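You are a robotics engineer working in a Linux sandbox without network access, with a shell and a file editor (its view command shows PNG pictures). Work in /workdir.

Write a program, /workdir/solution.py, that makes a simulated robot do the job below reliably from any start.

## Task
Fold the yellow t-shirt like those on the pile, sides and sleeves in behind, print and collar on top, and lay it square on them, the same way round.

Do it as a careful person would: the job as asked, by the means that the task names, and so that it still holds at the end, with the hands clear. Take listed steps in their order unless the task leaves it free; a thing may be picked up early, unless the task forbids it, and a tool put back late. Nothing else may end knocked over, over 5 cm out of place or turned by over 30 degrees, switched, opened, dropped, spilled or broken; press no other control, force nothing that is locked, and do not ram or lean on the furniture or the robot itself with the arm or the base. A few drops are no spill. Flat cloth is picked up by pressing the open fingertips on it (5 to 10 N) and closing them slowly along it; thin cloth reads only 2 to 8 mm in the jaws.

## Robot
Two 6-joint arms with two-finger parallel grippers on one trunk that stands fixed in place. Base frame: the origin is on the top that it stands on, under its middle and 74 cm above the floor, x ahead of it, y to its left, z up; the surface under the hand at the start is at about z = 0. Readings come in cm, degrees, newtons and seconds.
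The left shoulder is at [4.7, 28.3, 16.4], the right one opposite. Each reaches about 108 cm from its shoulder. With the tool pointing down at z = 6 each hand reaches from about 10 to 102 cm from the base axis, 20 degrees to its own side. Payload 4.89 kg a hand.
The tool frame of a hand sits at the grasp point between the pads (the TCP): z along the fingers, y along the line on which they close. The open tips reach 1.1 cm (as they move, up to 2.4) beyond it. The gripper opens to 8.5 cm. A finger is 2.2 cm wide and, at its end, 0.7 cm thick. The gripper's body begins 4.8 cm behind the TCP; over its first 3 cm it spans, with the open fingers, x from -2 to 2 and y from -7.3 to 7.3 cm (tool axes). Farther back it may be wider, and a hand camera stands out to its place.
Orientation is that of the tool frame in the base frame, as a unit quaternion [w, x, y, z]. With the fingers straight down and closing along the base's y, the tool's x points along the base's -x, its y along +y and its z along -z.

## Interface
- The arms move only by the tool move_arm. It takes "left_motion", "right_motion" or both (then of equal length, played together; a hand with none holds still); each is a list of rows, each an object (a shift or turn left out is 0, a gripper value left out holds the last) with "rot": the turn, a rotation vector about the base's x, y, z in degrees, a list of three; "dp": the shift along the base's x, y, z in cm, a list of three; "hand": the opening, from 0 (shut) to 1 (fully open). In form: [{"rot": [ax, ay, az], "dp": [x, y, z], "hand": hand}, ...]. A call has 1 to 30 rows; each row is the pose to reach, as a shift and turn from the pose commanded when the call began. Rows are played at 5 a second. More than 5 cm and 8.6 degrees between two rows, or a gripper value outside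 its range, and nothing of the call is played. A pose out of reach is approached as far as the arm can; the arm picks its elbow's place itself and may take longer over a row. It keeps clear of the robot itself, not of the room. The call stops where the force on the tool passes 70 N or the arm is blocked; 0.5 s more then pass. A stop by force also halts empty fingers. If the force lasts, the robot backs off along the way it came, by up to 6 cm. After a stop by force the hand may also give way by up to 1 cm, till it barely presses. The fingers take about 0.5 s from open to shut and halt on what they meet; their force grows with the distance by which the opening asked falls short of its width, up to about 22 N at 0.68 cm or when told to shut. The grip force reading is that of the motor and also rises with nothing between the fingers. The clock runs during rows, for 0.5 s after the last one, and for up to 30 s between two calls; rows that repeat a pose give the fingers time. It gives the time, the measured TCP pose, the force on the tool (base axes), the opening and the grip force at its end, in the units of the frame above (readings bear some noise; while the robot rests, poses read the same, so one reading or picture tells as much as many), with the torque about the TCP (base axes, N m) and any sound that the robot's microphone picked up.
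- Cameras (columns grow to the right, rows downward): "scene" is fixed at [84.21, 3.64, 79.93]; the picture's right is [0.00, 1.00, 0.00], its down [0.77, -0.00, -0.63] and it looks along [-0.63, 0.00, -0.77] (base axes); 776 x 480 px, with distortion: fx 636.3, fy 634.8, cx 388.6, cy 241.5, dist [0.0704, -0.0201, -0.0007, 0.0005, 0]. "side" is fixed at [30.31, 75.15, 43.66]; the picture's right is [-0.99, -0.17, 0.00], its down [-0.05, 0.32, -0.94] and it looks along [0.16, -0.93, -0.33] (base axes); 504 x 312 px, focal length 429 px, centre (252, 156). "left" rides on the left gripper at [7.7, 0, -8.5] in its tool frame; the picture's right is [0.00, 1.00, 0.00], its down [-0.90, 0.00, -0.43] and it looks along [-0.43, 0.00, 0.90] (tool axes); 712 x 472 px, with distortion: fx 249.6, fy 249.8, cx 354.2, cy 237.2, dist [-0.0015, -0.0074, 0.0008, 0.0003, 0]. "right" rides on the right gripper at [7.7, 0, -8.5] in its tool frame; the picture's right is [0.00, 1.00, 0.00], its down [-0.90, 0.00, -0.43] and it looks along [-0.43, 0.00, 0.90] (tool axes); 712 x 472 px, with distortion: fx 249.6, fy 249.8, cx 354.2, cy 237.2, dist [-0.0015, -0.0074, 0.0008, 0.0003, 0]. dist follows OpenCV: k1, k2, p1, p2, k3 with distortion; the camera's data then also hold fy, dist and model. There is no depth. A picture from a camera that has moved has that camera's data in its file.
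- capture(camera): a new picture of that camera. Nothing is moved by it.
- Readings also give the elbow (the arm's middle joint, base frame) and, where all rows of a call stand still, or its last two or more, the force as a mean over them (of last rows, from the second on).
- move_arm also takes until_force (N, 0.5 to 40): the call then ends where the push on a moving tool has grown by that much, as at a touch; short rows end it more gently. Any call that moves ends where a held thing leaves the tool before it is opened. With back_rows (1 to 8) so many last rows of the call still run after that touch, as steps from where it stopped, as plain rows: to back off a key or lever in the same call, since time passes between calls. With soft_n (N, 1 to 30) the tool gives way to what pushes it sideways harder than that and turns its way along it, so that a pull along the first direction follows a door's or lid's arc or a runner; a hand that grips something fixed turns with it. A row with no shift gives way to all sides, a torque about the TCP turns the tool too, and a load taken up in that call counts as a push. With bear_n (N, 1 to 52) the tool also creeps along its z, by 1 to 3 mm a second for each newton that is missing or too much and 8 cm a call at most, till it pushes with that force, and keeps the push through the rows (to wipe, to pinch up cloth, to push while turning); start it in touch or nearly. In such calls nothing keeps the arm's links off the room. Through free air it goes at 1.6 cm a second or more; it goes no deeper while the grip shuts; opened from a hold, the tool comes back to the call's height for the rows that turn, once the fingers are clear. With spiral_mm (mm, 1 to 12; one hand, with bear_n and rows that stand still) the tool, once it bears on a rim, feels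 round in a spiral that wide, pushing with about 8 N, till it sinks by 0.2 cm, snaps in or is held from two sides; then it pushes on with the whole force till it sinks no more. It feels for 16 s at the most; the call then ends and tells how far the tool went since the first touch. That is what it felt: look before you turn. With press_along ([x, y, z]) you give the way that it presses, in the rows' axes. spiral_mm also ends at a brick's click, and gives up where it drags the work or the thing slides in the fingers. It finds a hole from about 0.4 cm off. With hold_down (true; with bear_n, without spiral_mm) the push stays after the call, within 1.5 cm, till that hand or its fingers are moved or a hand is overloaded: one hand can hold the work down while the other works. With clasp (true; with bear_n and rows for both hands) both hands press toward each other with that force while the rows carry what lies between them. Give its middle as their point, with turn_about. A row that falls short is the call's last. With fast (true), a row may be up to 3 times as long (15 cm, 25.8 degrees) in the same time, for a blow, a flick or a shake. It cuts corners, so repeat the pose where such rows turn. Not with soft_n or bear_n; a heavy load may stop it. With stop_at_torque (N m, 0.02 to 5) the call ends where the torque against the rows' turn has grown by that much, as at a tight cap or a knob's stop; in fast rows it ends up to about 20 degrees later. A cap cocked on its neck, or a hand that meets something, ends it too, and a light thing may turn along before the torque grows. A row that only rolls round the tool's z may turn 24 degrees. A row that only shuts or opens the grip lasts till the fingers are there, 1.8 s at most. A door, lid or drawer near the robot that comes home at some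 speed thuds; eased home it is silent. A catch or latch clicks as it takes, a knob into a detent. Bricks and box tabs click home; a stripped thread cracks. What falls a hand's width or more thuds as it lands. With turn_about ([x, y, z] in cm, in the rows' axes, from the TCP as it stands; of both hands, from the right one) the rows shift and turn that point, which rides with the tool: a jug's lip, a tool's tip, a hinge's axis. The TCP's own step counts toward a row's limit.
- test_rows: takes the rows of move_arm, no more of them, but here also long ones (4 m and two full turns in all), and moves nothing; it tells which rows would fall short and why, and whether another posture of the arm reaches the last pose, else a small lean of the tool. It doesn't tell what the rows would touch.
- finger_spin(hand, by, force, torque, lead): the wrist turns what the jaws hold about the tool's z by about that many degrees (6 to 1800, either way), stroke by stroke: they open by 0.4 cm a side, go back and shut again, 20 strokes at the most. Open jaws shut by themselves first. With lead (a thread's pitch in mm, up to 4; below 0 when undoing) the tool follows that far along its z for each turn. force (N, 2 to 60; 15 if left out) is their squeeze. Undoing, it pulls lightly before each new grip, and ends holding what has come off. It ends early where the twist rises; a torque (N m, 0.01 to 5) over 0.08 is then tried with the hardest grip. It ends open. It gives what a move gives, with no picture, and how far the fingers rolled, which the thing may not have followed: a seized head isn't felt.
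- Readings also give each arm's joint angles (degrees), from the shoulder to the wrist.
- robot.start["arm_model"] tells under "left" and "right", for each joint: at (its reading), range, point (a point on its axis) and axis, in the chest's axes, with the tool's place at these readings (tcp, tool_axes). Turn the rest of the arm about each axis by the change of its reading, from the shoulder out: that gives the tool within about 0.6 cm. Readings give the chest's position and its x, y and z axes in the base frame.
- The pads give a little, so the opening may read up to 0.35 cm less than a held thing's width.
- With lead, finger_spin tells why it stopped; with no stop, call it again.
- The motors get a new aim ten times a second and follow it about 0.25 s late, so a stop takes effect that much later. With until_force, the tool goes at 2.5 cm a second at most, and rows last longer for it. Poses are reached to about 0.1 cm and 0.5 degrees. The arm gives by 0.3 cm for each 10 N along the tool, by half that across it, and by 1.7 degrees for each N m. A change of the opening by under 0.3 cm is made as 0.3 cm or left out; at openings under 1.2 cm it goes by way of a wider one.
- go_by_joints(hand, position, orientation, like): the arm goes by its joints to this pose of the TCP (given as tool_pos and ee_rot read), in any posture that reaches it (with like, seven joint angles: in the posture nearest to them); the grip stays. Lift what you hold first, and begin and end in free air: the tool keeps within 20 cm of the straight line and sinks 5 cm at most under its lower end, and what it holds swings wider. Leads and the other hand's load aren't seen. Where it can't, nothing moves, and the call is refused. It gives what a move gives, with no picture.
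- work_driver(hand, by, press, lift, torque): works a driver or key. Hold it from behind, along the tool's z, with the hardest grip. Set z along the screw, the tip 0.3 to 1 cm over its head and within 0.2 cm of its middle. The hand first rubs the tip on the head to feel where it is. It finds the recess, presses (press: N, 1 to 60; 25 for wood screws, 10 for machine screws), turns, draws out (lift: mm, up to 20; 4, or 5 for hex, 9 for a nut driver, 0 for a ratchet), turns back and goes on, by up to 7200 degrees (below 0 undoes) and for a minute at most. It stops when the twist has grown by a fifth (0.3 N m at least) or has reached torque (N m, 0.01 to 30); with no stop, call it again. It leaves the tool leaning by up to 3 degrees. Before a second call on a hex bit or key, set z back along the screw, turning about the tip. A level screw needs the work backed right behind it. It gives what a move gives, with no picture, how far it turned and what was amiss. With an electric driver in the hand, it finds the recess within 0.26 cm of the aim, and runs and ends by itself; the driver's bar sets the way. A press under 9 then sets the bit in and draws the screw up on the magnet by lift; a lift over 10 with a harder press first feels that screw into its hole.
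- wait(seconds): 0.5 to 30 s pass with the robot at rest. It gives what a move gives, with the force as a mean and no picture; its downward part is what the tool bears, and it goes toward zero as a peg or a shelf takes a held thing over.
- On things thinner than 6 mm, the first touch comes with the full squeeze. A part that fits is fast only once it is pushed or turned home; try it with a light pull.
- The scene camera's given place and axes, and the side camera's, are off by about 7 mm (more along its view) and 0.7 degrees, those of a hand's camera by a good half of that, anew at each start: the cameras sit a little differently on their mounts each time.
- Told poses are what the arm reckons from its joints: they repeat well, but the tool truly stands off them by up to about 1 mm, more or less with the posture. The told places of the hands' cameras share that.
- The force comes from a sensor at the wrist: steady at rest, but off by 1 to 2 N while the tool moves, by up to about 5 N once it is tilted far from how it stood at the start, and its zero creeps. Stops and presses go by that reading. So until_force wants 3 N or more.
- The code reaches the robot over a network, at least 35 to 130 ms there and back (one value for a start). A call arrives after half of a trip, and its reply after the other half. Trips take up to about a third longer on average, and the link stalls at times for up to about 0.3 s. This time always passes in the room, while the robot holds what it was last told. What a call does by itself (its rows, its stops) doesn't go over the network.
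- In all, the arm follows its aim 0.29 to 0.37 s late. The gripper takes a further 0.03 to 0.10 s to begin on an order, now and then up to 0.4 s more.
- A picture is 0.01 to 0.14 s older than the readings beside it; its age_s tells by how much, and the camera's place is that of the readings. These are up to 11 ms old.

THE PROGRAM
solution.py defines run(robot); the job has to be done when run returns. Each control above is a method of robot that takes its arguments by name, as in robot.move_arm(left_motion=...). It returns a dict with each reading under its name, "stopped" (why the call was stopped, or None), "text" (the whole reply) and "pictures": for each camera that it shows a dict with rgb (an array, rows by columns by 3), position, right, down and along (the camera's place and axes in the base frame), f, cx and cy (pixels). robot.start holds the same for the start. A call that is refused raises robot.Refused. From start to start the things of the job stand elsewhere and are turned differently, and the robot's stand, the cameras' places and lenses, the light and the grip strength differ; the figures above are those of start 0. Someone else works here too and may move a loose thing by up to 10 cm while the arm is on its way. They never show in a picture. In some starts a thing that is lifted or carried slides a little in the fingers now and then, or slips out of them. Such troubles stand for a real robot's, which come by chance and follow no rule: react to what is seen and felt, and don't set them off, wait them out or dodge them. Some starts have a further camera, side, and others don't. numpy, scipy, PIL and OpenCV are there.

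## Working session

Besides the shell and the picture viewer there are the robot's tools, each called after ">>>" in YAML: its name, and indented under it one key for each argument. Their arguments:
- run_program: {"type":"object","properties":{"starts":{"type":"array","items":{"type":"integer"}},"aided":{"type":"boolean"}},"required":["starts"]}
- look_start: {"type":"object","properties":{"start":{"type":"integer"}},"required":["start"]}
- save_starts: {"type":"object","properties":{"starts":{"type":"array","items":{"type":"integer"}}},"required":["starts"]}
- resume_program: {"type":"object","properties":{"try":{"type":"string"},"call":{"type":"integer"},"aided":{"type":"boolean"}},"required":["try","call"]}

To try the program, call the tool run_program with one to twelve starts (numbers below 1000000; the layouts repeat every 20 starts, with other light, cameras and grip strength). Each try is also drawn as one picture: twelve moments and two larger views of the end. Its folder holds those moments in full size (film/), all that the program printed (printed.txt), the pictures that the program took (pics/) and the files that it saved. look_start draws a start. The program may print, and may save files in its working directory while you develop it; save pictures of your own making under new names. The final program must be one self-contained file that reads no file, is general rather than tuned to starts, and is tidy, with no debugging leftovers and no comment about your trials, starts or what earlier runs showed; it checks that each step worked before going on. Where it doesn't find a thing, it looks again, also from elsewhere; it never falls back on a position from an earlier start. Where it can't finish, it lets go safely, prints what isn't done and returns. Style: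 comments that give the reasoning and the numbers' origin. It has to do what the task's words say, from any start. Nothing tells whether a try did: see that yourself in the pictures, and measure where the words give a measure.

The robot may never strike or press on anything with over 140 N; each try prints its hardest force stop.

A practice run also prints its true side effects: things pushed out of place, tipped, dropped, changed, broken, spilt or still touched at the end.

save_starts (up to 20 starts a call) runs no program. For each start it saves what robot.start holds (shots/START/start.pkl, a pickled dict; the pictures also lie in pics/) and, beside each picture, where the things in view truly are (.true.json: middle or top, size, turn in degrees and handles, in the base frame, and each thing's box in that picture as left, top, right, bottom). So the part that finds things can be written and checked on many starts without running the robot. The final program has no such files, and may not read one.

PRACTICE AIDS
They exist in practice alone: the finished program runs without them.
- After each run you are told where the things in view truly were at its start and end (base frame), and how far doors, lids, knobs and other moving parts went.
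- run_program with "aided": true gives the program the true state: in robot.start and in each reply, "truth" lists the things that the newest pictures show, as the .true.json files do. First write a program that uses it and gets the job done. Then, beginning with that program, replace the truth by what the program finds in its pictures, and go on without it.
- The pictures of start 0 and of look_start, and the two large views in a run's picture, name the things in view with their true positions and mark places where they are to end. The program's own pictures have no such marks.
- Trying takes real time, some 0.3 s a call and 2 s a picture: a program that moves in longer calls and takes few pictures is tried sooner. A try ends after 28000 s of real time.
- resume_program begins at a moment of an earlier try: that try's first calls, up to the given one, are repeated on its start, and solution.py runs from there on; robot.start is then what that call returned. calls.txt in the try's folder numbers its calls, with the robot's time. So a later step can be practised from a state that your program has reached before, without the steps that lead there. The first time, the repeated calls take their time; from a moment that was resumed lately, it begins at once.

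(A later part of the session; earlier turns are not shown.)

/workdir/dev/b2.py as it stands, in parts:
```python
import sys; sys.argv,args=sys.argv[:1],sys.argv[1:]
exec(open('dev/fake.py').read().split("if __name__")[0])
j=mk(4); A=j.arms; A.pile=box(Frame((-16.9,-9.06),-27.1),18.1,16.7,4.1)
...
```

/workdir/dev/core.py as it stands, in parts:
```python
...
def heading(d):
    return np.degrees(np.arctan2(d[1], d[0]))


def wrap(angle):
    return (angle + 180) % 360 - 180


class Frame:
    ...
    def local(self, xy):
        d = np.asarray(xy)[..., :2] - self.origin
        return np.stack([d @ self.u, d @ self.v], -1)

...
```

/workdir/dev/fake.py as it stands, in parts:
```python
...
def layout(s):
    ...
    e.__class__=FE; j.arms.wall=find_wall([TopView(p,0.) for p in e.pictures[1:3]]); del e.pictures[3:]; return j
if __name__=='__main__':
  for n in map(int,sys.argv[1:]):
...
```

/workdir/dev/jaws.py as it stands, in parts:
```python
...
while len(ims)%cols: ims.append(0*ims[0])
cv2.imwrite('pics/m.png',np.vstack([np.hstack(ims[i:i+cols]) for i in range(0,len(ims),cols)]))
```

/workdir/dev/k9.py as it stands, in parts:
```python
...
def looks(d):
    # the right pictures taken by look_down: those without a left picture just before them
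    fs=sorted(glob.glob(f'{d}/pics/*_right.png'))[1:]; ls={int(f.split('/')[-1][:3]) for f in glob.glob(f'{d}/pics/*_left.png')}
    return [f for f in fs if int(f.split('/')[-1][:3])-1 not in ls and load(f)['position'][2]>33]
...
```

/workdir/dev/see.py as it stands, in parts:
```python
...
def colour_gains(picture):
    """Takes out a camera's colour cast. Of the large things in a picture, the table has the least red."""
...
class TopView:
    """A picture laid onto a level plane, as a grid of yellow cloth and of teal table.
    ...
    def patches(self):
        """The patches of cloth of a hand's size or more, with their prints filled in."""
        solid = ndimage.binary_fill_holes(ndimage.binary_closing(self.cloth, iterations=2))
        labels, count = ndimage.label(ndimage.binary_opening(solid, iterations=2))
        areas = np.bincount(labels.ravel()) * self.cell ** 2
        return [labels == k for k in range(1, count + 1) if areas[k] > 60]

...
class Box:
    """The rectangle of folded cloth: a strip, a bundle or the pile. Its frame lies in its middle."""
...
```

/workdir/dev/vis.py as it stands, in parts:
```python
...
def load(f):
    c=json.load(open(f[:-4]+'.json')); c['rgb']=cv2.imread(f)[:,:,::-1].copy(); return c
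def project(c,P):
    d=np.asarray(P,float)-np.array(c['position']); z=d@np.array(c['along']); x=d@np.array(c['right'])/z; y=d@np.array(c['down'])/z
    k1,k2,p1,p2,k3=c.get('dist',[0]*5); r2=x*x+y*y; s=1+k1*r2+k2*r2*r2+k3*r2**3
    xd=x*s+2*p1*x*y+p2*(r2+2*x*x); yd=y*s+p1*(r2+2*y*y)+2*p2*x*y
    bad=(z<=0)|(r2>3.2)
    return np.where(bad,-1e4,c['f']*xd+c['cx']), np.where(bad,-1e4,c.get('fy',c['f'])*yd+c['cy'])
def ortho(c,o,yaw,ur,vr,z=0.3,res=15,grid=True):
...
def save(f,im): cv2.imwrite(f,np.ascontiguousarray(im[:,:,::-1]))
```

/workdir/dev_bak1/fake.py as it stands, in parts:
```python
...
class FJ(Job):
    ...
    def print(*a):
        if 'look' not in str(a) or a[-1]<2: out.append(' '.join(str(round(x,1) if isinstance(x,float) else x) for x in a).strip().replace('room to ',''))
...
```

>>> run_program:
  starts: [600,601,602,603,604,605,606,607,608,609,610,611]

```text
start 600: the program ran to its end; ended at 171 s after 99 calls; force stops 0; side effects: none; picture: runs/048_start600/film.png
truly, at the start (base frame, cm): yellow t-shirt middle [39.6, 5.7, 0.2], its own corners (two of the hem, then the upper outer ends) [[22.8, -13.4, 0.2], [16.3, 16.0, 0.3], [44.5, 30.4, 0.3], [54.4, -14.6, 0.3]], the middle of its top edge [57.2, 9.6, 0.2], 100% lying open; folded yellow t-shirt middle [42.8, -33.2, 3.0], turned -118.0 degrees; silk primula pot middle [74.0, 52.8, 6.5], turned -90.0 degrees; folded yellow t-shirt middle [42.5, -34.0, 1.0], turned -121.0 degrees
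truly, at the end (base frame, cm): yellow t-shirt middle [41.9, -33.1, 5.4], its own corners (two of the hem, then the upper outer ends) [[51.5, -33.4, 5.1], [47.6, -41.2, 4.9], [45.5, -30.3, 5.5], [42.4, -37.6, 5.1]], the middle of its top edge [50.1, -37.7, 5.2], 26% lying open; folded yellow t-shirt middle [42.8, -33.2, 3.0], turned -118.0 degrees; folded yellow t-shirt middle [42.5, -34.0, 1.0], turned -121.0 degrees
The shirt lies folded on the pile.

start 601: the program ran to its end; ended at 189 s after 112 calls; force stops 0; side effects: none; picture: runs/048_start601/film.png
truly, at the start (base frame, cm): yellow t-shirt middle [37.3, 14.2, 0.2], its own corners (two of the hem, then the upper outer ends) [[17.0, -1.1, 0.2], [16.6, 29.0, 0.3], [47.1, 37.3, 0.3], [47.7, -8.7, 0.3]], the middle of its top edge [55.3, 14.4, 0.2], 100% lying open; folded yellow t-shirt middle [46.0, -28.3, 3.0], turned -96.0 degrees; folded yellow t-shirt middle [46.5, -29.0, 1.0], turned -98.0 degrees; silk primula pot middle [74.0, 62.8, 6.5], turned -90.0 degrees
truly, at the end (base frame, cm): yellow t-shirt middle [45.4, -28.4, 5.3], its own corners (two of the hem, then the upper outer ends) [[55.3, -24.6, 5.1], [53.5, -33.7, 5.1], [47.5, -23.5, 5.8], [47.2, -31.8, 5.3]], the middle of its top edge [54.5, -30.2, 4.9], 27% lying open; folded yellow t-shirt middle [46.1, -28.3, 3.0], turned -96.0 degrees; folded yellow t-shirt middle [46.5, -29.0, 1.0], turned -98.0 degrees
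The shirt lies folded on the pile.

start 602: the program ran to its end; ended at 176 s after 99 calls; force stops 0; side effects: none; picture: runs/048_start602/film.png
truly, at the start (base frame, cm): yellow t-shirt middle [47.3, -4.5, 0.2], its own corners (two of the hem, then the upper outer ends) [[29.5, -22.7, 0.2], [24.6, 7.0, 0.3], [53.5, 19.8, 0.3], [61.0, -25.6, 0.3]], the middle of its top edge [65.0, -1.6, 0.2], 100% lying open; silk primula pot middle [74.0, 47.8, 6.5], turned -90.0 degrees; folded yellow t-shirt middle [43.8, -39.1, 3.0], turned -107.0 degrees; folded yellow t-shirt middle [43.9, -39.9, 1.0], turned -109.0 degrees
truly, at the end (base frame, cm): yellow t-shirt middle [43.0, -38.9, 5.5], its own corners (two of the hem, then the upper outer ends) [[52.7, -38.3, 5.2], [50.5, -45.4, 5.4], [45.5, -35.8, 5.6], [44.0, -41.8, 5.3]], the middle of its top edge [51.7, -42.1, 4.8], 26% lying open; folded yellow t-shirt middle [43.8, -39.1, 3.0], turned -107.0 degrees; folded yellow t-shirt middle [43.9, -39.9, 1.0], turned -109.0 degrees
The shirt lies folded on the pile.

start 603: the program ran to its end; ended at 216 s after 112 calls; force stops 0; side effects: none; picture: runs/048_start603/film.png
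truly, at the start (base frame, cm): yellow t-shirt middle [33.3, -5.9, 0.2], its own corners (two of the hem, then the upper outer ends) [[13.4, -21.8, 0.2], [12.2, 8.3, 0.3], [42.4, 17.5, 0.3], [44.3, -28.5, 0.3]], the middle of its top edge [51.3, -5.1, 0.2], 100% lying open; silk primula pot middle [64.0, 47.8, 6.5], turned -90.0 degrees; folded yellow t-shirt middle [33.2, -44.9, 3.0], turned -63.0 degrees; folded yellow t-shirt middle [34.0, -45.1, 1.0], turned -66.0 degrees
truly, at the end (base frame, cm): yellow t-shirt middle [32.5, -45.8, 5.5], its own corners (two of the hem, then the upper outer ends) [[37.7, -37.3, 5.0], [42.3, -45.6, 4.7], [32.4, -42.1, 5.5], [36.4, -47.9, 5.6]], the middle of its top edge [40.8, -41.5, 4.5], 26% lying open; folded yellow t-shirt middle [33.2, -44.9, 3.0], turned -63.0 degrees; folded yellow t-shirt middle [34.0, -45.1, 1.0], turned -66.0 degrees; silk primula pot middle [64.0, 47.8, 6.5], turned -90.0 degrees
The shirt lies folded on the pile.

start 604: the program ran to its end; ended at 392 s after 145 calls; force stops 0; side effects: none; picture: runs/048_start604/film.png
truly, at the start (base frame, cm): yellow t-shirt middle [25.2, 6.8, 0.2], its own corners (two of the hem, then the upper outer ends) [[0.8, 14.1, 0.2], [24.8, 32.3, 0.3], [49.6, 12.7, 0.3], [12.9, -15.1, 0.3]], the middle of its top edge [36.0, -7.5, 0.2], 100% lying open
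truly, at the end (base frame, cm): yellow t-shirt middle [-16.9, -8.3, 5.7], its own corners (two of the hem, then the upper outer ends) [[-7.9, -9.0, 6.1], [-11.1, -16.3, 5.7], [-12.8, -5.6, 6.7], [-16.4, -13.4, 6.1]], the middle of its top edge [-9.7, -12.5, 5.2], 24% lying open; folded yellow t-shirt middle [-16.4, -8.8, 3.0], turned -116.0 degrees; folded yellow t-shirt middle [-15.9, -9.3, 1.0], turned -118.0 degrees
The shirt lies folded on the pile.

start 605: the program ran to its end; ended at 195 s after 112 calls; force stops 0; side effects: none; picture: runs/048_start605/film.png
truly, at the start (base frame, cm): yellow t-shirt middle [44.4, 11.2, 0.2], its own corners (two of the hem, then the upper outer ends) [[23.4, -3.2, 0.2], [24.4, 26.9, 0.3], [55.3, 33.8, 0.3], [53.7, -12.2, 0.3]], the middle of its top edge [62.4, 10.6, 0.2], 100% lying open; silk primula pot middle [74.0, 57.8, 6.5], turned -90.0 degrees; folded yellow t-shirt middle [28.3, -36.3, 3.0], turned -78.0 degrees; folded yellow t-shirt middle [29.0, -36.4, 1.0], turned -81.0 degrees
truly, at the end (base frame, cm): yellow t-shirt middle [27.7, -36.6, 5.7], its own corners (two of the hem, then the upper outer ends) [[36.6, -30.9, 4.8], [36.4, -38.2, 5.2], [27.9, -32.0, 6.0], [30.7, -40.0, 5.5]], the middle of its top edge [36.5, -34.9, 4.8], 24% lying open; folded yellow t-shirt middle [28.3, -36.3, 3.0], turned -78.0 degrees; folded yellow t-shirt middle [29.0, -36.4, 1.0], turned -81.0 degrees
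The shirt lies folded on the pile.

start 606: the program ran to its end; ended at 243 s after 112 calls; force stops 0; side effects: none; picture: runs/048_start606/film.png
truly, at the start (base frame, cm): yellow t-shirt middle [28.9, 3.7, 0.2], its own corners (two of the hem, then the upper outer ends) [[7.2, 17.0, 0.2], [35.1, 28.3, 0.3], [54.0, 3.0, 0.3], [11.4, -14.4, 0.3]], the middle of its top edge [35.7, -13.0, 0.2], 100% lying open; silk primula pot middle [82.6, 13.3, 6.5], turned -135.0 degrees; silk primula pot middle [101.1, 31.9, 6.5], turned -135.0 degrees
truly, at the end (base frame, cm): yellow t-shirt middle [-9.4, -20.2, 5.6], its own corners (two of the hem, then the upper outer ends) [[-1.1, -25.2, 5.4], [-9.7, -28.6, 4.2], [-4.9, -18.1, 6.1], [-11.7, -24.2, 6.1]], the middle of its top edge [-5.0, -28.0, 4.9], 25% lying open; folded yellow t-shirt middle [-8.8, -21.0, 3.0], turned -145.0 degrees; folded yellow t-shirt middle [-9.1, -21.7, 1.0], turned -148.0 degrees
The shirt lies folded on the pile.

start 607: the program ran to its end; ended at 188 s after 111 calls; force stops 0; side effects: none; picture: runs/048_start607/film.png
truly, at the start (base frame, cm): yellow t-shirt middle [38.5, 11.8, 0.2], its own corners (two of the hem, then the upper outer ends) [[18.3, -3.6, 0.2], [17.7, 26.5, 0.3], [48.1, 35.0, 0.3], [49.0, -11.0, 0.3]], the middle of its top edge [56.5, 12.2, 0.2], 100% lying open; folded yellow t-shirt middle [36.2, -30.7, 3.0], turned -94.0 degrees; folded yellow t-shirt middle [36.7, -31.4, 1.0], turned -97.0 degrees; silk primula pot middle [74.0, 62.8, 6.5], turned -90.0 degrees
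truly, at the end (base frame, cm): yellow t-shirt middle [35.4, -30.9, 5.4], its own corners (two of the hem, then the upper outer ends) [[45.1, -26.4, 4.9], [43.7, -36.8, 5.3], [36.8, -27.4, 5.0], [37.8, -33.1, 4.7]], the middle of its top edge [44.4, -31.6, 4.9], 27% lying open; folded yellow t-shirt middle [36.2, -30.7, 3.0], turned -94.0 degrees; folded yellow t-shirt middle [36.7, -31.4, 1.0], turned -97.0 degrees
The shirt lies folded on the pile.

start 608: the program ran to its end; ended at 178 s after 100 calls; force stops 0; side effects: none; picture: runs/048_start608/film.png
truly, at the start (base frame, cm): yellow t-shirt middle [38.3, 2.0, 0.2], its own corners (two of the hem, then the upper outer ends) [[20.2, -15.9, 0.2], [15.8, 13.9, 0.3], [44.9, 26.2, 0.3], [51.6, -19.3, 0.3]], the middle of its top edge [56.1, 4.6, 0.2], 100% lying open; silk primula pot middle [74.0, 52.8, 6.5], turned -90.0 degrees; folded yellow t-shirt middle [27.9, -30.0, 3.0], turned -54.0 degrees; folded yellow t-shirt middle [28.6, -30.6, 1.0], turned -57.0 degrees
truly, at the end (base frame, cm): yellow t-shirt middle [27.5, -30.7, 5.5], its own corners (two of the hem, then the upper outer ends) [[32.2, -22.0, 4.6], [37.6, -29.4, 5.1], [25.8, -25.5, 6.0], [32.5, -32.0, 5.4]], the middle of its top edge [35.7, -25.7, 4.9], 26% lying open; folded yellow t-shirt middle [27.9, -30.0, 3.0], turned -54.0 degrees; folded yellow t-shirt middle [28.6, -30.6, 1.0], turned -57.0 degrees
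The shirt lies folded on the pile.

start 609: the program ran to its end; ended at 210 s after 120 calls; force stops 0; side effects: none; picture: runs/048_start609/film.png
truly, at the start (base frame, cm): yellow t-shirt middle [32.0, -5.3, 0.2], its own corners (two of the hem, then the upper outer ends) [[13.7, -23.0, 0.2], [9.6, 6.8, 0.2], [38.9, 18.8, 0.3], [45.1, -26.8, 0.3]], the middle of its top edge [49.8, -2.9, 0.2], 100% lying open; folded yellow t-shirt middle [34.7, -49.1, 3.0], turned -71.0 degrees; folded yellow t-shirt middle [35.4, -49.1, 1.0], turned -74.0 degrees
truly, at the end (base frame, cm): yellow t-shirt middle [33.5, -49.4, 5.5], its own corners (two of the hem, then the upper outer ends) [[40.8, -43.4, 5.4], [42.9, -50.2, 5.1], [33.2, -44.0, 6.5], [36.0, -51.8, 5.3]], the middle of its top edge [42.4, -47.3, 4.8], 24% lying open; folded yellow t-shirt middle [34.7, -49.1, 3.0], turned -71.0 degrees; folded yellow t-shirt middle [35.4, -49.1, 1.0], turned -74.0 degrees; silk primula pot middle [64.0, 42.8, 6.5], turned -90.0 degrees
The shirt lies folded on the pile.

start 610: the program ran to its end; ended at 172 s after 100 calls; force stops 0; side effects: none; picture: runs/048_start610/film.png
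truly, at the start (base frame, cm): yellow t-shirt middle [42.0, 3.9, 0.2], its own corners (two of the hem, then the upper outer ends) [[28.0, -17.3, 0.2], [17.6, 10.9, 0.3], [43.6, 29.0, 0.3], [59.5, -14.3, 0.3]], the middle of its top edge [59.0, 10.1, 0.2], 100% lying open; folded yellow t-shirt middle [51.5, -39.5, 3.0], turned -110.0 degrees; folded yellow t-shirt middle [51.5, -40.4, 1.0], turned -112.0 degrees
truly, at the end (base frame, cm): yellow t-shirt middle [50.7, -39.2, 5.5], its own corners (two of the hem, then the upper outer ends) [[60.0, -39.0, 4.9], [57.4, -46.4, 4.6], [53.4, -34.8, 6.2], [52.0, -44.1, 5.8]], the middle of its top edge [59.4, -43.2, 4.4], 26% lying open; folded yellow t-shirt middle [51.5, -39.5, 3.0], turned -110.0 degrees; folded yellow t-shirt middle [51.5, -40.4, 1.0], turned -112.0 degrees
The shirt lies folded on the pile.

start 611: the program ran to its end; ended at 190 s after 114 calls; force stops 0; side effects: none; picture: runs/048_start611/film.png
truly, at the start (base frame, cm): yellow t-shirt middle [30.5, -2.8, 0.2], its own corners (two of the hem, then the upper outer ends) [[8.1, -14.9, 0.2], [12.2, 14.9, 0.3], [43.6, 18.7, 0.3], [37.4, -26.9, 0.3]], the middle of its top edge [48.3, -5.2, 0.2], 100% lying open; folded yellow t-shirt middle [39.1, -39.0, 3.0], turned -99.0 degrees; folded yellow t-shirt middle [39.5, -39.8, 1.0], turned -101.0 degrees; silk primula pot middle [69.0, 47.8, 6.5], turned -90.0 degrees
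truly, at the end (base frame, cm): yellow t-shirt middle [38.3, -39.0, 5.4], its own corners (two of the hem, then the upper outer ends) [[47.5, -34.0, 5.3], [45.2, -44.3, 5.0], [40.8, -35.4, 5.9], [40.6, -42.2, 4.8]], the middle of its top edge [47.1, -40.3, 4.5], 26% lying open; folded yellow t-shirt middle [39.1, -39.0, 3.0], turned -99.0 degrees; folded yellow t-shirt middle [39.5, -39.8, 1.0], turned -101.0 degrees
The shirt lies folded on the pile.
```

```bash
cd /workdir && cat > dev/fin2.py <<'E'
import sys,glob,re; args=sys.argv[1:]; sys.argv=sys.argv[:1]; sys.path.insert(0,'dev')
import vis
exec(open('dev/fake.py').read().split("if __name__")[0])
# usage: fin2.py run: last top view in the true pile's frame, with the sizes of pile (before) and shirt (after)
ims=[]
for d in sorted(glob.glob(f'runs/{args[0]}_*'),key=lambda s:int(s.split('start')[-1])):
    n=int(d.split('start')[-1]); P=layout(n%20)[1]; fs=sorted(glob.glob(f'{d}/pics/*_right.png'))
    def pic(f):
        p=json.load(open(f[:-3]+'json')); p['rgb']=cv2.imread(f)[...,::-1].copy(); p['gains']=colour_gains(p); return p
    def meas(f,z):
        v=TopView(pic(f),z,P.origin,20,0.2); ps=v.patches()
        if not ps: return None
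        pa=min(ps,key=lambda p:np.linalg.norm(v.xy[p].mean(0)-P.origin)); b=Box(v,pa,P.yaw); q=P.local(v.xy[pa]); return b,q.min(0),q.max(0)
    def over(f):
        p=json.load(open(f[:-3]+'json')); return np.linalg.norm(np.array(p['position'][:2])-P.origin)<6 and p['position'][2]>30
    pre=[f for f in fs[:-1] if over(f)]
    a=meas(fs[-1],5.6); b=meas(pre[-1],3.6) if pre else None
    if a and b: print(n,'pile %.1f x %.1f'%(b[0].length,b[0].width),'| shirt %.1f x %.1f'%(a[0].length,a[0].width),'shift',b[0].frame.local(a[0].frame.origin),'turn %.1f'%wrap(a[0].frame.yaw-b[0].frame.yaw),'stray %.1f'%a[0].stray,'| extent minus pile',a[1]-b[1],a[2]-b[2],open(d+'/printed.txt').read().strip()[:100])
    im=vis.ortho(vis.load(fs[-1]),P.origin,P.yaw,(-14,14),(-14,14),z=5.5,res=14,grid=False); cv2.putText(im,str(n),(5,22),0,0.7,(255,255,255),2); ims.append(im)
while len(ims)%4: ims.append(np.zeros_like(ims[0]))
vis.save('pics/m.png',np.vstack([np.hstack(ims[i:i+4]) for i in range(0,len(ims),4)]))
E
python3 dev/fin2.py 048
```

```text
600 pile 18.4 x 16.7 | shirt 18.2 x 17.7 shift [-0.2 -0.2] turn -0.4 stray 0.6 | extent minus pile [-0.1 -0.6] [0.4 0.1] The shirt lies folded on the pile.
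601 pile 18.2 x 16.5 | shirt 18.0 x 17.5 shift [0.1 0.2] turn -0.4 stray 0.3 | extent minus pile [ 0.2 -0.5] [0.1 0.3] The shirt lies folded on the pile.
602 pile 18.3 x 16.7 | shirt 18.2 x 17.7 shift [-0.   0.1] turn 0.1 stray 0.6 | extent minus pile [ 0.  -0.2] [0.2 0.4] The shirt lies folded on the pile.
603 pile 18.6 x 16.8 | shirt 18.1 x 17.7 shift [-0.4 -0.3] turn 0.6 stray 0.4 | extent minus pile [-0.2 -0.8] [-0.6  0.2] The shirt lies folded on the pile.
604 pile 18.5 x 16.8 | shirt 18.4 x 16.6 shift [0.1 0.3] turn 1.0 stray 0.7 | extent minus pile [-0.   0.3] [ 0.6 -0.1] The shirt lies folded on the pile.
605 pile 18.6 x 16.9 | shirt 17.5 x 17.6 shift [0.1 0.1] turn -0.2 stray 0.4 | extent minus pile [ 0.6 -0.2] [-0.1  0.2] The shirt lies folded on the pile.
606 pile 18.3 x 16.6 | shirt 17.5 x 17.2 shift [-0.2 -0.1] turn 0.8 stray 0.4 | extent minus pile [ 0.2 -0.3] [-0.4  0.1] The shirt lies folded on the pile.
607 pile 18.1 x 16.3 | shirt 17.3 x 18.0 shift [-0.2  0.1] turn 2.0 stray 0.4 | extent minus pile [ 0.  -0.9] [-0.3  0.6] The shirt lies folded on the pile.
608 pile 17.8 x 16.1 | shirt 17.6 x 16.4 shift [ 0.  -0.3] turn 0.6 stray 0.5 | extent minus pile [ 0.2 -0.2] [ 0.2 -0.3] The shirt lies folded on the pile.
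609 pile 18.1 x 16.5 | shirt 17.7 x 16.5 shift [-0.4  0.2] turn -0.8 stray 0.5 | extent minus pile [-0.1  0.1] [-0.2  0.2] The shirt lies folded on the pile.
610 pile 17.8 x 16.3 | shirt 17.6 x 16.4 shift [-0.1  0.2] turn 1.2 stray 0.4 | extent minus pile [0.  0.3] [ 0.1 -0. ] The shirt lies folded on the pile.
611 pile 18.4 x 16.6 | shirt 17.7 x 18.3 shift [-0.1  0.2] turn 1.2 stray 0.5 | extent minus pile [ 0.1 -0.5] [-0.2  0.9] The shirt lies folded on the pile.
```

View /workdir/pics/m.png

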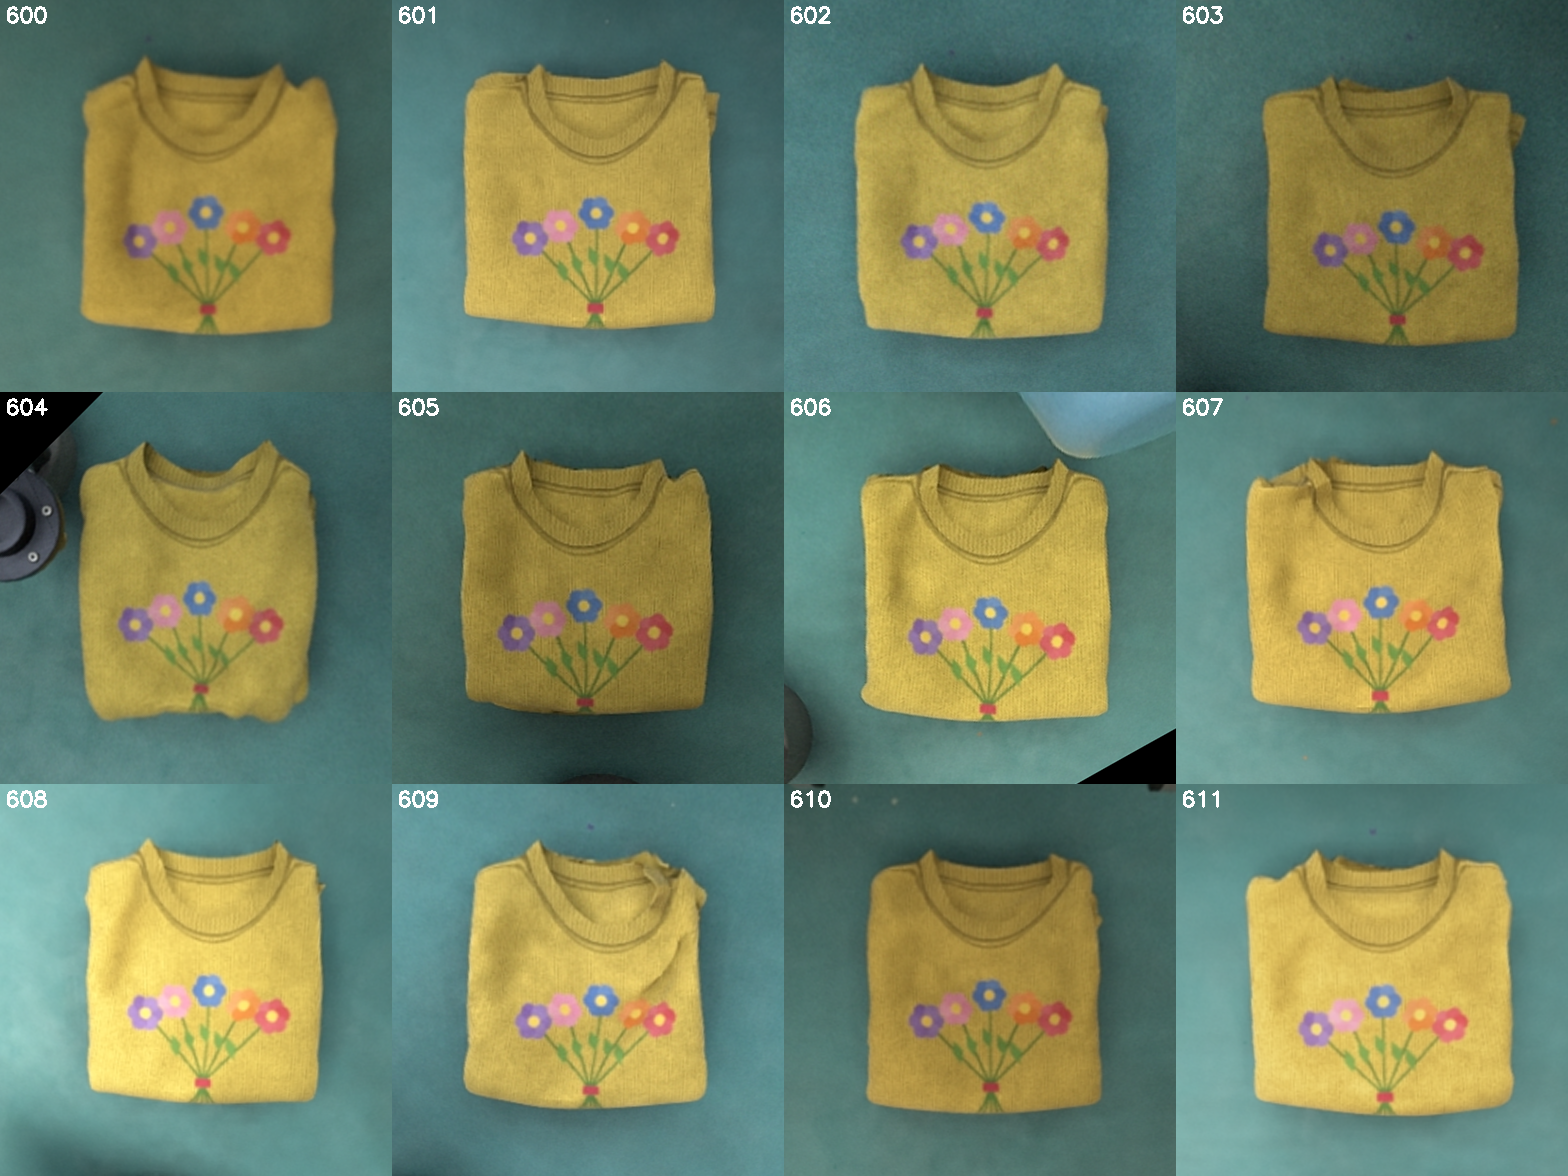

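```bash
cd /workdir && cat runs/048_start609/calls.txt | awk '{printf "%s:%s:%s ", $1,$2,$4} END{print ""}' | fold -w 220; ls runs/048_start609/pics | tr '\n' ' '; grep -n "VETO\|PLACE\|grip\|PUT\|POOR\|allowed\|SEE\|fall short" runs/042_start509/log.txt | cut -c1-330; cat dev/vis.py | head -40
```

```text
1:3.7:move_arm 2:4.8:wait 3:4.8:capture 4:11.1:move_arm 5:12.2:wait 6:12.2:capture 7:16.4:move_arm 8:17.4:wait 9:17.5:capture 10:20.9:move_arm 11:21.9:wait 12:22.0:capture 13:26.2:move_arm 14:27.3:wait 15:27.4:capture 16
:27.5:capture 17:28.7:move_arm 18:30.2:move_arm 19:31.6:move_arm 20:33.1:move_arm 21:34.6:move_arm 22:37.4:move_arm 23:38.5:wait 24:38.6:capture 25:41.6:move_arm 26:41.6:test_rows 27:42.7:wait 28:42.8:capture 29:42.9:cap
ture 30:44.1:move_arm 31:45.6:move_arm 32:48.2:move_arm 33:51.7:move_arm 34:55.4:move_arm 35:58.6:move_arm 36:59.7:wait 37:59.8:capture 38:63.6:move_arm 39:63.6:test_rows 40:64.7:wait 41:64.8:capture 42:64.8:capture 43:6
6.1:move_arm 44:67.6:move_arm 45:70.3:move_arm 46:73.7:move_arm 47:77.4:move_arm 48:80.5:move_arm 49:81.5:wait 50:81.6:capture 51:85.5:move_arm 52:85.6:test_rows 53:86.7:wait 54:86.7:capture 55:86.8:capture 56:88.1:move_
arm 57:89.6:move_arm 58:92.2:move_arm 59:97.3:move_arm 60:100.5:move_arm 61:104.2:move_arm 62:105.3:wait 63:105.3:capture 64:111.6:move_arm 65:112.6:wait 66:112.7:capture 67:112.8:capture 68:114.1:move_arm 69:115.5:move_
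arm 70:118.6:move_arm 71:121.7:move_arm 72:122.8:move_arm 73:123.9:move_arm 74:126.5:move_arm 75:127.6:wait 76:127.7:capture 77:132.6:move_arm 78:132.6:test_rows 79:133.7:wait 80:133.7:capture 81:133.8:capture 82:135.1:m
ove_arm 83:136.2:move_arm 84:138.8:move_arm 85:141.5:move_arm 86:143.4:move_arm 87:147.7:move_arm 88:151.3:move_arm 89:155.0:move_arm 90:156.1:wait 91:156.1:capture 92:159.5:move_arm 93:160.6:wait 94:160.7:capture 95:167
.0:move_arm 96:167.1:test_rows 97:172.8:move_arm 98:173.8:wait 99:173.9:capture 100:177.3:move_arm 101:178.3:wait 102:178.4:capture 103:185.0:move_arm 104:185.0:test_rows 105:186.1:wait 106:186.2:capture 107:186.3:captur
e 108:187.6:move_arm 109:188.8:move_arm 110:191.5:move_arm 111:193.1:move_arm 112:198.2:move_arm 113:199.2:wait 114:199.3:capture 115:199.4:capture 116:200.7:move_arm 117:203.3:move_arm 118:209.1:move_arm 119:210.2:wait 
120:210.3:capture 
000_left.json 000_left.png 000_right.json 000_right.png 000_scene.json 000_scene.png 000_side.json 000_side.png 003_right.json 003_right.png 007_right.json 007_right.png 011_right.json 011_right.png 015_right.json 015_right.png 019_left.json 019_left.png 020_right.json 020_right.png 030_right.json 030_right.png 034_left.json 034_left.png 035_right.json 035_right.png 046_right.json 046_right.png 051_left.json 051_left.png 052_right.json 052_right.png 062_right.json 062_right.png 067_left.json 067_left.png 068_right.json 068_right.png 079_right.json 079_right.png 083_left.json 083_left.png 084_right.json 084_right.png 095_right.json 095_right.png 100_left.json 100_left.png 101_right.json 101_right.png 113_right.json 113_right.png 117_right.json 117_right.png 123_right.json 123_right.png 126_right.json 126_right.png 131_left.json 131_left.png 132_right.json 132_right.png 140_left.json 140_left.png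 141_right.json 141_right.png 147_right.json 147_right.png 4:   SEE shirt [31.76 -5.71] 7.58
7:   SEE shirt [31.07 -5.31] 7.78
10:   SEE pile [ 34.45 -49.38] 18.65 18.03 16.47 0.3 0.95 1.0
13:   SEE shirt [31.36 -5.49] 7.66
14:   PLACE 3 (array([39., -3.]), -0.3362604743533675)
23:   SEE shirt [38.81 -3.03] -0.55
25:   allowed 2.92
33:   SEE shirt [38.5  -2.54] -0.59
35:   allowed 1.67
42:   SEE strip [37.71 -3.12] -1.62 38.15 17.06 0.57 0.98 1.0
44:   allowed 1.6
51:   SEE folded_shirt [46.33 -3.61] -1.95 19.86 17.28 0.58 0.97 1.0
52:   grip 0 (40, -8, 180) (40, 0, 0)
53:   PLACE 2 (array([39., -3.]), 198.65116123837248)
63:   SEE folded_shirt [38.84 -3.3 ] 205.73 19.93 16.85 0.62 0.96 1.0
64:   grip 0 (40, -8, 180) (40, 0, 0)
66:   allowed 2.4
75:   SEE pile [ 34.44 -49.45] 18.24 18.03 16.44 0.3 0.95 1.0
77:   SEE turned_shirt [39.26 -2.85] 388.6 17.66 16.46 0.28 0.98 1.0
78:   grip 0 (40, -8, 180) (40, 0, 0)
80:    right hand would fall short: row 22 (row 22: the arm would meet the other arm; short by 2.1 cm and 0.0 degrees; another posture of the arm reaches the last pose)
81:   VETO 0.87
83:   SEE pile [ 34.43 -49.48] 18.27 18.0 16.44 0.3 0.95 1.0
85:   SEE turned_shirt [39.25 -2.89] 388.68 17.64 16.5 0.3 0.98 1.0
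86:   grip 0 (40, -8, 180) (40, 8, 0)
88:   allowed 1.72
97:   SEE shirt_on_the_pile [ 34.42 -49.9 ] 19.3 17.37 16.55 0.51 0.97 1.0
import numpy as np, cv2, json
def load(f):
    c=json.load(open(f[:-4]+'.json')); c['rgb']=cv2.imread(f)[:,:,::-1].copy(); return c
def project(c,P):
    d=np.asarray(P,float)-np.array(c['position']); z=d@np.array(c['along']); x=d@np.array(c['right'])/z; y=d@np.array(c['down'])/z
    k1,k2,p1,p2,k3=c.get('dist',[0]*5); r2=x*x+y*y; s=1+k1*r2+k2*r2*r2+k3*r2**3
    xd=x*s+2*p1*x*y+p2*(r2+2*x*x); yd=y*s+p1*(r2+2*y*y)+2*p2*x*y
    bad=(z<=0)|(r2>3.2)
    return np.where(bad,-1e4,c['f']*xd+c['cx']), np.where(bad,-1e4,c.get('fy',c['f'])*yd+c['cy'])
def ortho(c,o,yaw,ur,vr,z=0.3,res=15,grid=True):
    # picture: u up, v to the left (as seen from above)
    u=np.array([np.cos(np.radians(yaw)),np.sin(np.radians(yaw))]); v=np.array([-u[1],u[0]])
    U,V=np.meshgrid(np.arange(ur[1],ur[0],-1/res),np.arange(vr[1],vr[0],-1/res),indexing='ij')
    P=np.dstack([o[0]+U*u[0]+V*v[0],o[1]+U*u[1]+V*v[1],np.full_like(U,z)])
    x,y=project(c,P); im=cv2.remap(c['rgb'],x.astype('f4'),y.astype('f4'),cv2.INTER_CUBIC)
    if grid:
        ov=im.copy()
        for a in range(int(np.ceil(ur[0]/5))*5,int(ur[1])+1,5):
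            r=int((ur[1]-a)*res); cv2.line(ov,(0,r),(im.shape[1],r),(255,255,255),1); cv2.putText(im,str(a),(0,r-2),0,0.4,(255,255,255),1);cv2.putText(ov,str(a),(0,r-2),0,0.4,(255,255,255),1)
        for a in range(int(np.ceil(vr[0]/5))*5,int(vr[1])+1,5):
            r=int((vr[1]-a)*res); cv2.line(ov,(r,0),(r,im.shape[0]),(255,255,255),1); cv2.putText(im,str(a),(r+2,12),0,0.4,(255,255,255),1);cv2.putText(ov,str(a),(r+2,12),0,0.4,(255,255,255),1)
        im=cv2.addWeighted(im,0.7,ov,0.3,0)
    return im
def save(f,im): cv2.imwrite(f,np.ascontiguousarray(im[:,:,::-1]))
```

```bash
cd /workdir && python3 - <<'E'
import sys; sys.path.insert(0,'dev')
from vis import *
d='runs/048_start609/pics/'
def cen(f): return load(d+f)['position'][:2]
ims=[]
for f,yaw,z in (('079_right.png',-2,1.5),('095_right.png',199,1.5),('117_right.png',19,2),('126_right.png',19,2),('147_right.png',19,5.5)):
    ims.append(ortho(load(d+f),cen(f),yaw,(-14,14),(-14,14),z=z,res=13,grid=False))
top=np.hstack(ims)
row=np.hstack([cv2.resize(load(d+f)['rgb'],(455,302)) for f in ('131_left.png','132_right.png','140_left.png','141_right.png')])
save('pics/m.png',np.vstack([top,row[:,:top.shape[1]]]))
E
grep -c VETO runs/042_*/log.txt; grep -h "fall short" runs/04[2-7]_*/log.txt | cut -c1-140 | sort | uniq -c | sort -rn | head
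```

```text
runs/042_start501/log.txt:0
runs/042_start502/log.txt:0
runs/042_start503/log.txt:0
runs/042_start504/log.txt:0
runs/042_start505/log.txt:0
runs/042_start506/log.txt:0
runs/042_start507/log.txt:0
runs/042_start509/log.txt:1
runs/042_start512/log.txt:0
runs/042_start514/log.txt:0
runs/042_start516/log.txt:1
runs/042_start518/log.txt:1
      1 right hand would fall short: row 20, 21, 22 (row 20: the arm would meet the other arm; short by 1.1 cm and 0.0 degrees; another pos
      1     right hand would fall short: row 22 (row 22: the arm would meet the other arm; short by 2.1 cm and 0.0 degrees; another posture of the a
      1     right hand would fall short: row 21, 22 (row 21: the arm would meet the other arm; short by 1.1 cm and 0.0 degrees; another posture of t
      1     left hand would fall short: row 20, 21, 22, 25, 26, 27, 28, 29 (row 20: the arm would meet the other arm; short by 1.6 cm and 0.0 degree
```

View /workdir/pics/m.png

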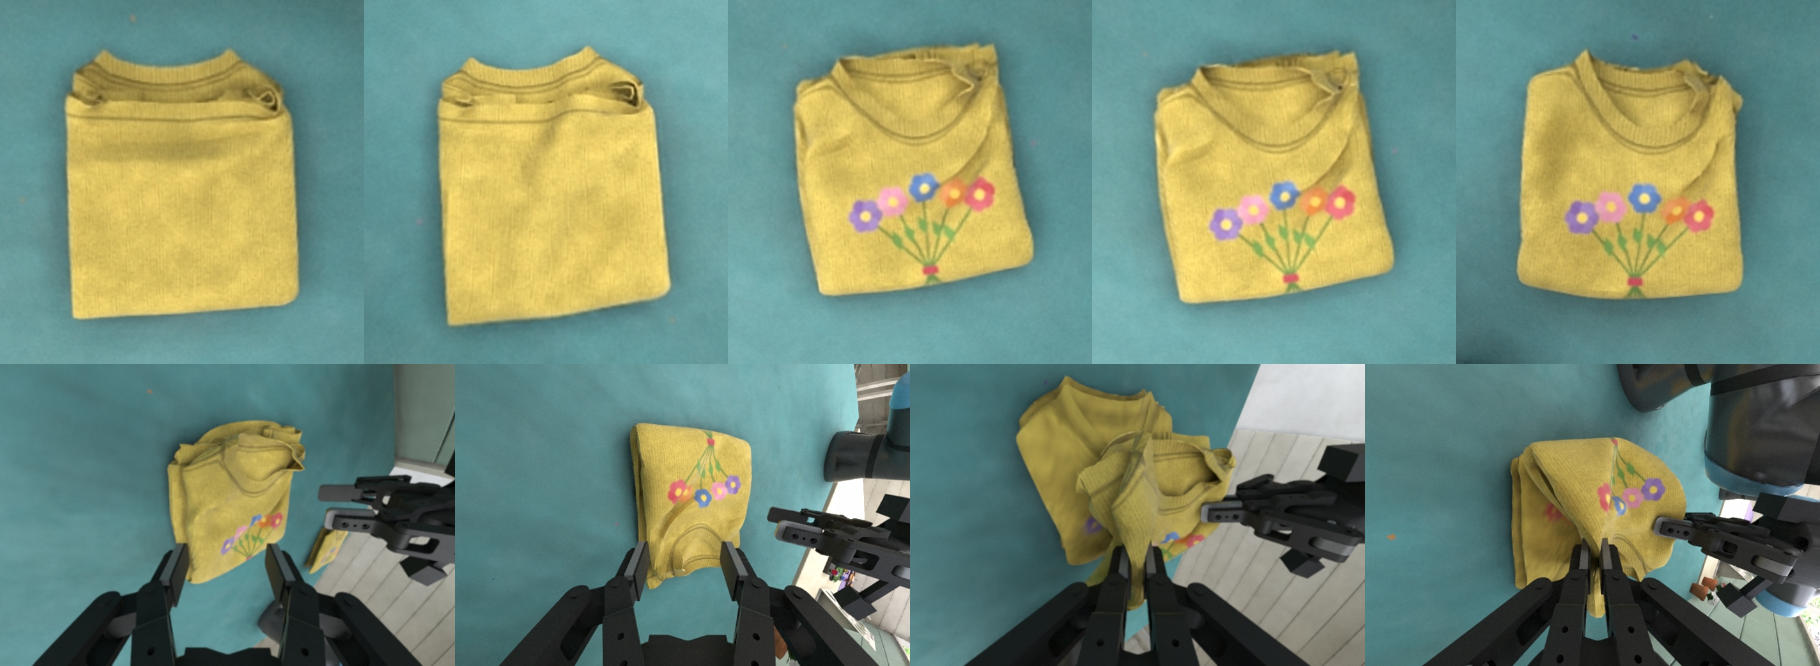

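```bash
cd /workdir && cat > dev/fin3.py <<'E'
import sys,glob,re; args=sys.argv[1:]; sys.argv=sys.argv[:1]; sys.path.insert(0,'dev')
import vis
exec(open('dev/fake.py').read().split("if __name__")[0])
# usage: fin3.py run [starts]: before spin / after spin / after flip
cols=[]
for d in sorted(glob.glob(f'runs/{args[0]}_*'),key=lambda s:int(s.split('start')[-1])):
    n=int(d.split('start')[-1]); P=layout(n%20)[1]
    if args[1:] and str(n) not in args[1:]: continue
    L=[]
    for f in sorted(glob.glob(f'{d}/pics/*_right.png')):
        p=vis.load(f); c=np.array(p['position'])
        if abs(c[2]-36)<1.5 and np.linalg.norm(c[:2]-P.origin)>10 and p['along'][2]<-0.9:
            p['gains']=colour_gains(p); v=TopView(p,1.5,c[:2],16,0.2); ps=v.patches()
            if ps: L.append((p,v,min(ps,key=lambda q:np.linalg.norm(v.xy[q].mean(0)-c[:2]))))
    up=[Box(v,q,0).face_up for p,v,q in L]
    if True not in up: continue
    k=up.index(True); ims=[]
    for (p,v,q),yaw in zip((L[0],L[k-1],L[k]),(heading(L[0][0]['right'])-90,P.yaw+180,P.yaw)):
        b=Box(v,q,yaw); im=vis.ortho(p,b.frame.origin,b.frame.yaw,(-12,12),(-11,11),z=1.5,res=11,grid=False)
        cv2.putText(im,f'{n} {wrap(b.frame.yaw-yaw):.0f}',(3,14),0,0.5,(255,255,255),1); ims.append(im)
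    cols.append(np.vstack(ims))
while len(cols)%6: cols.append(np.zeros_like(cols[0]))
vis.save('pics/m.png',np.vstack([np.hstack(cols[i:i+6]) for i in range(0,len(cols),6)]))
E
python3 dev/fin3.py 048
```

```text
(no output)
```

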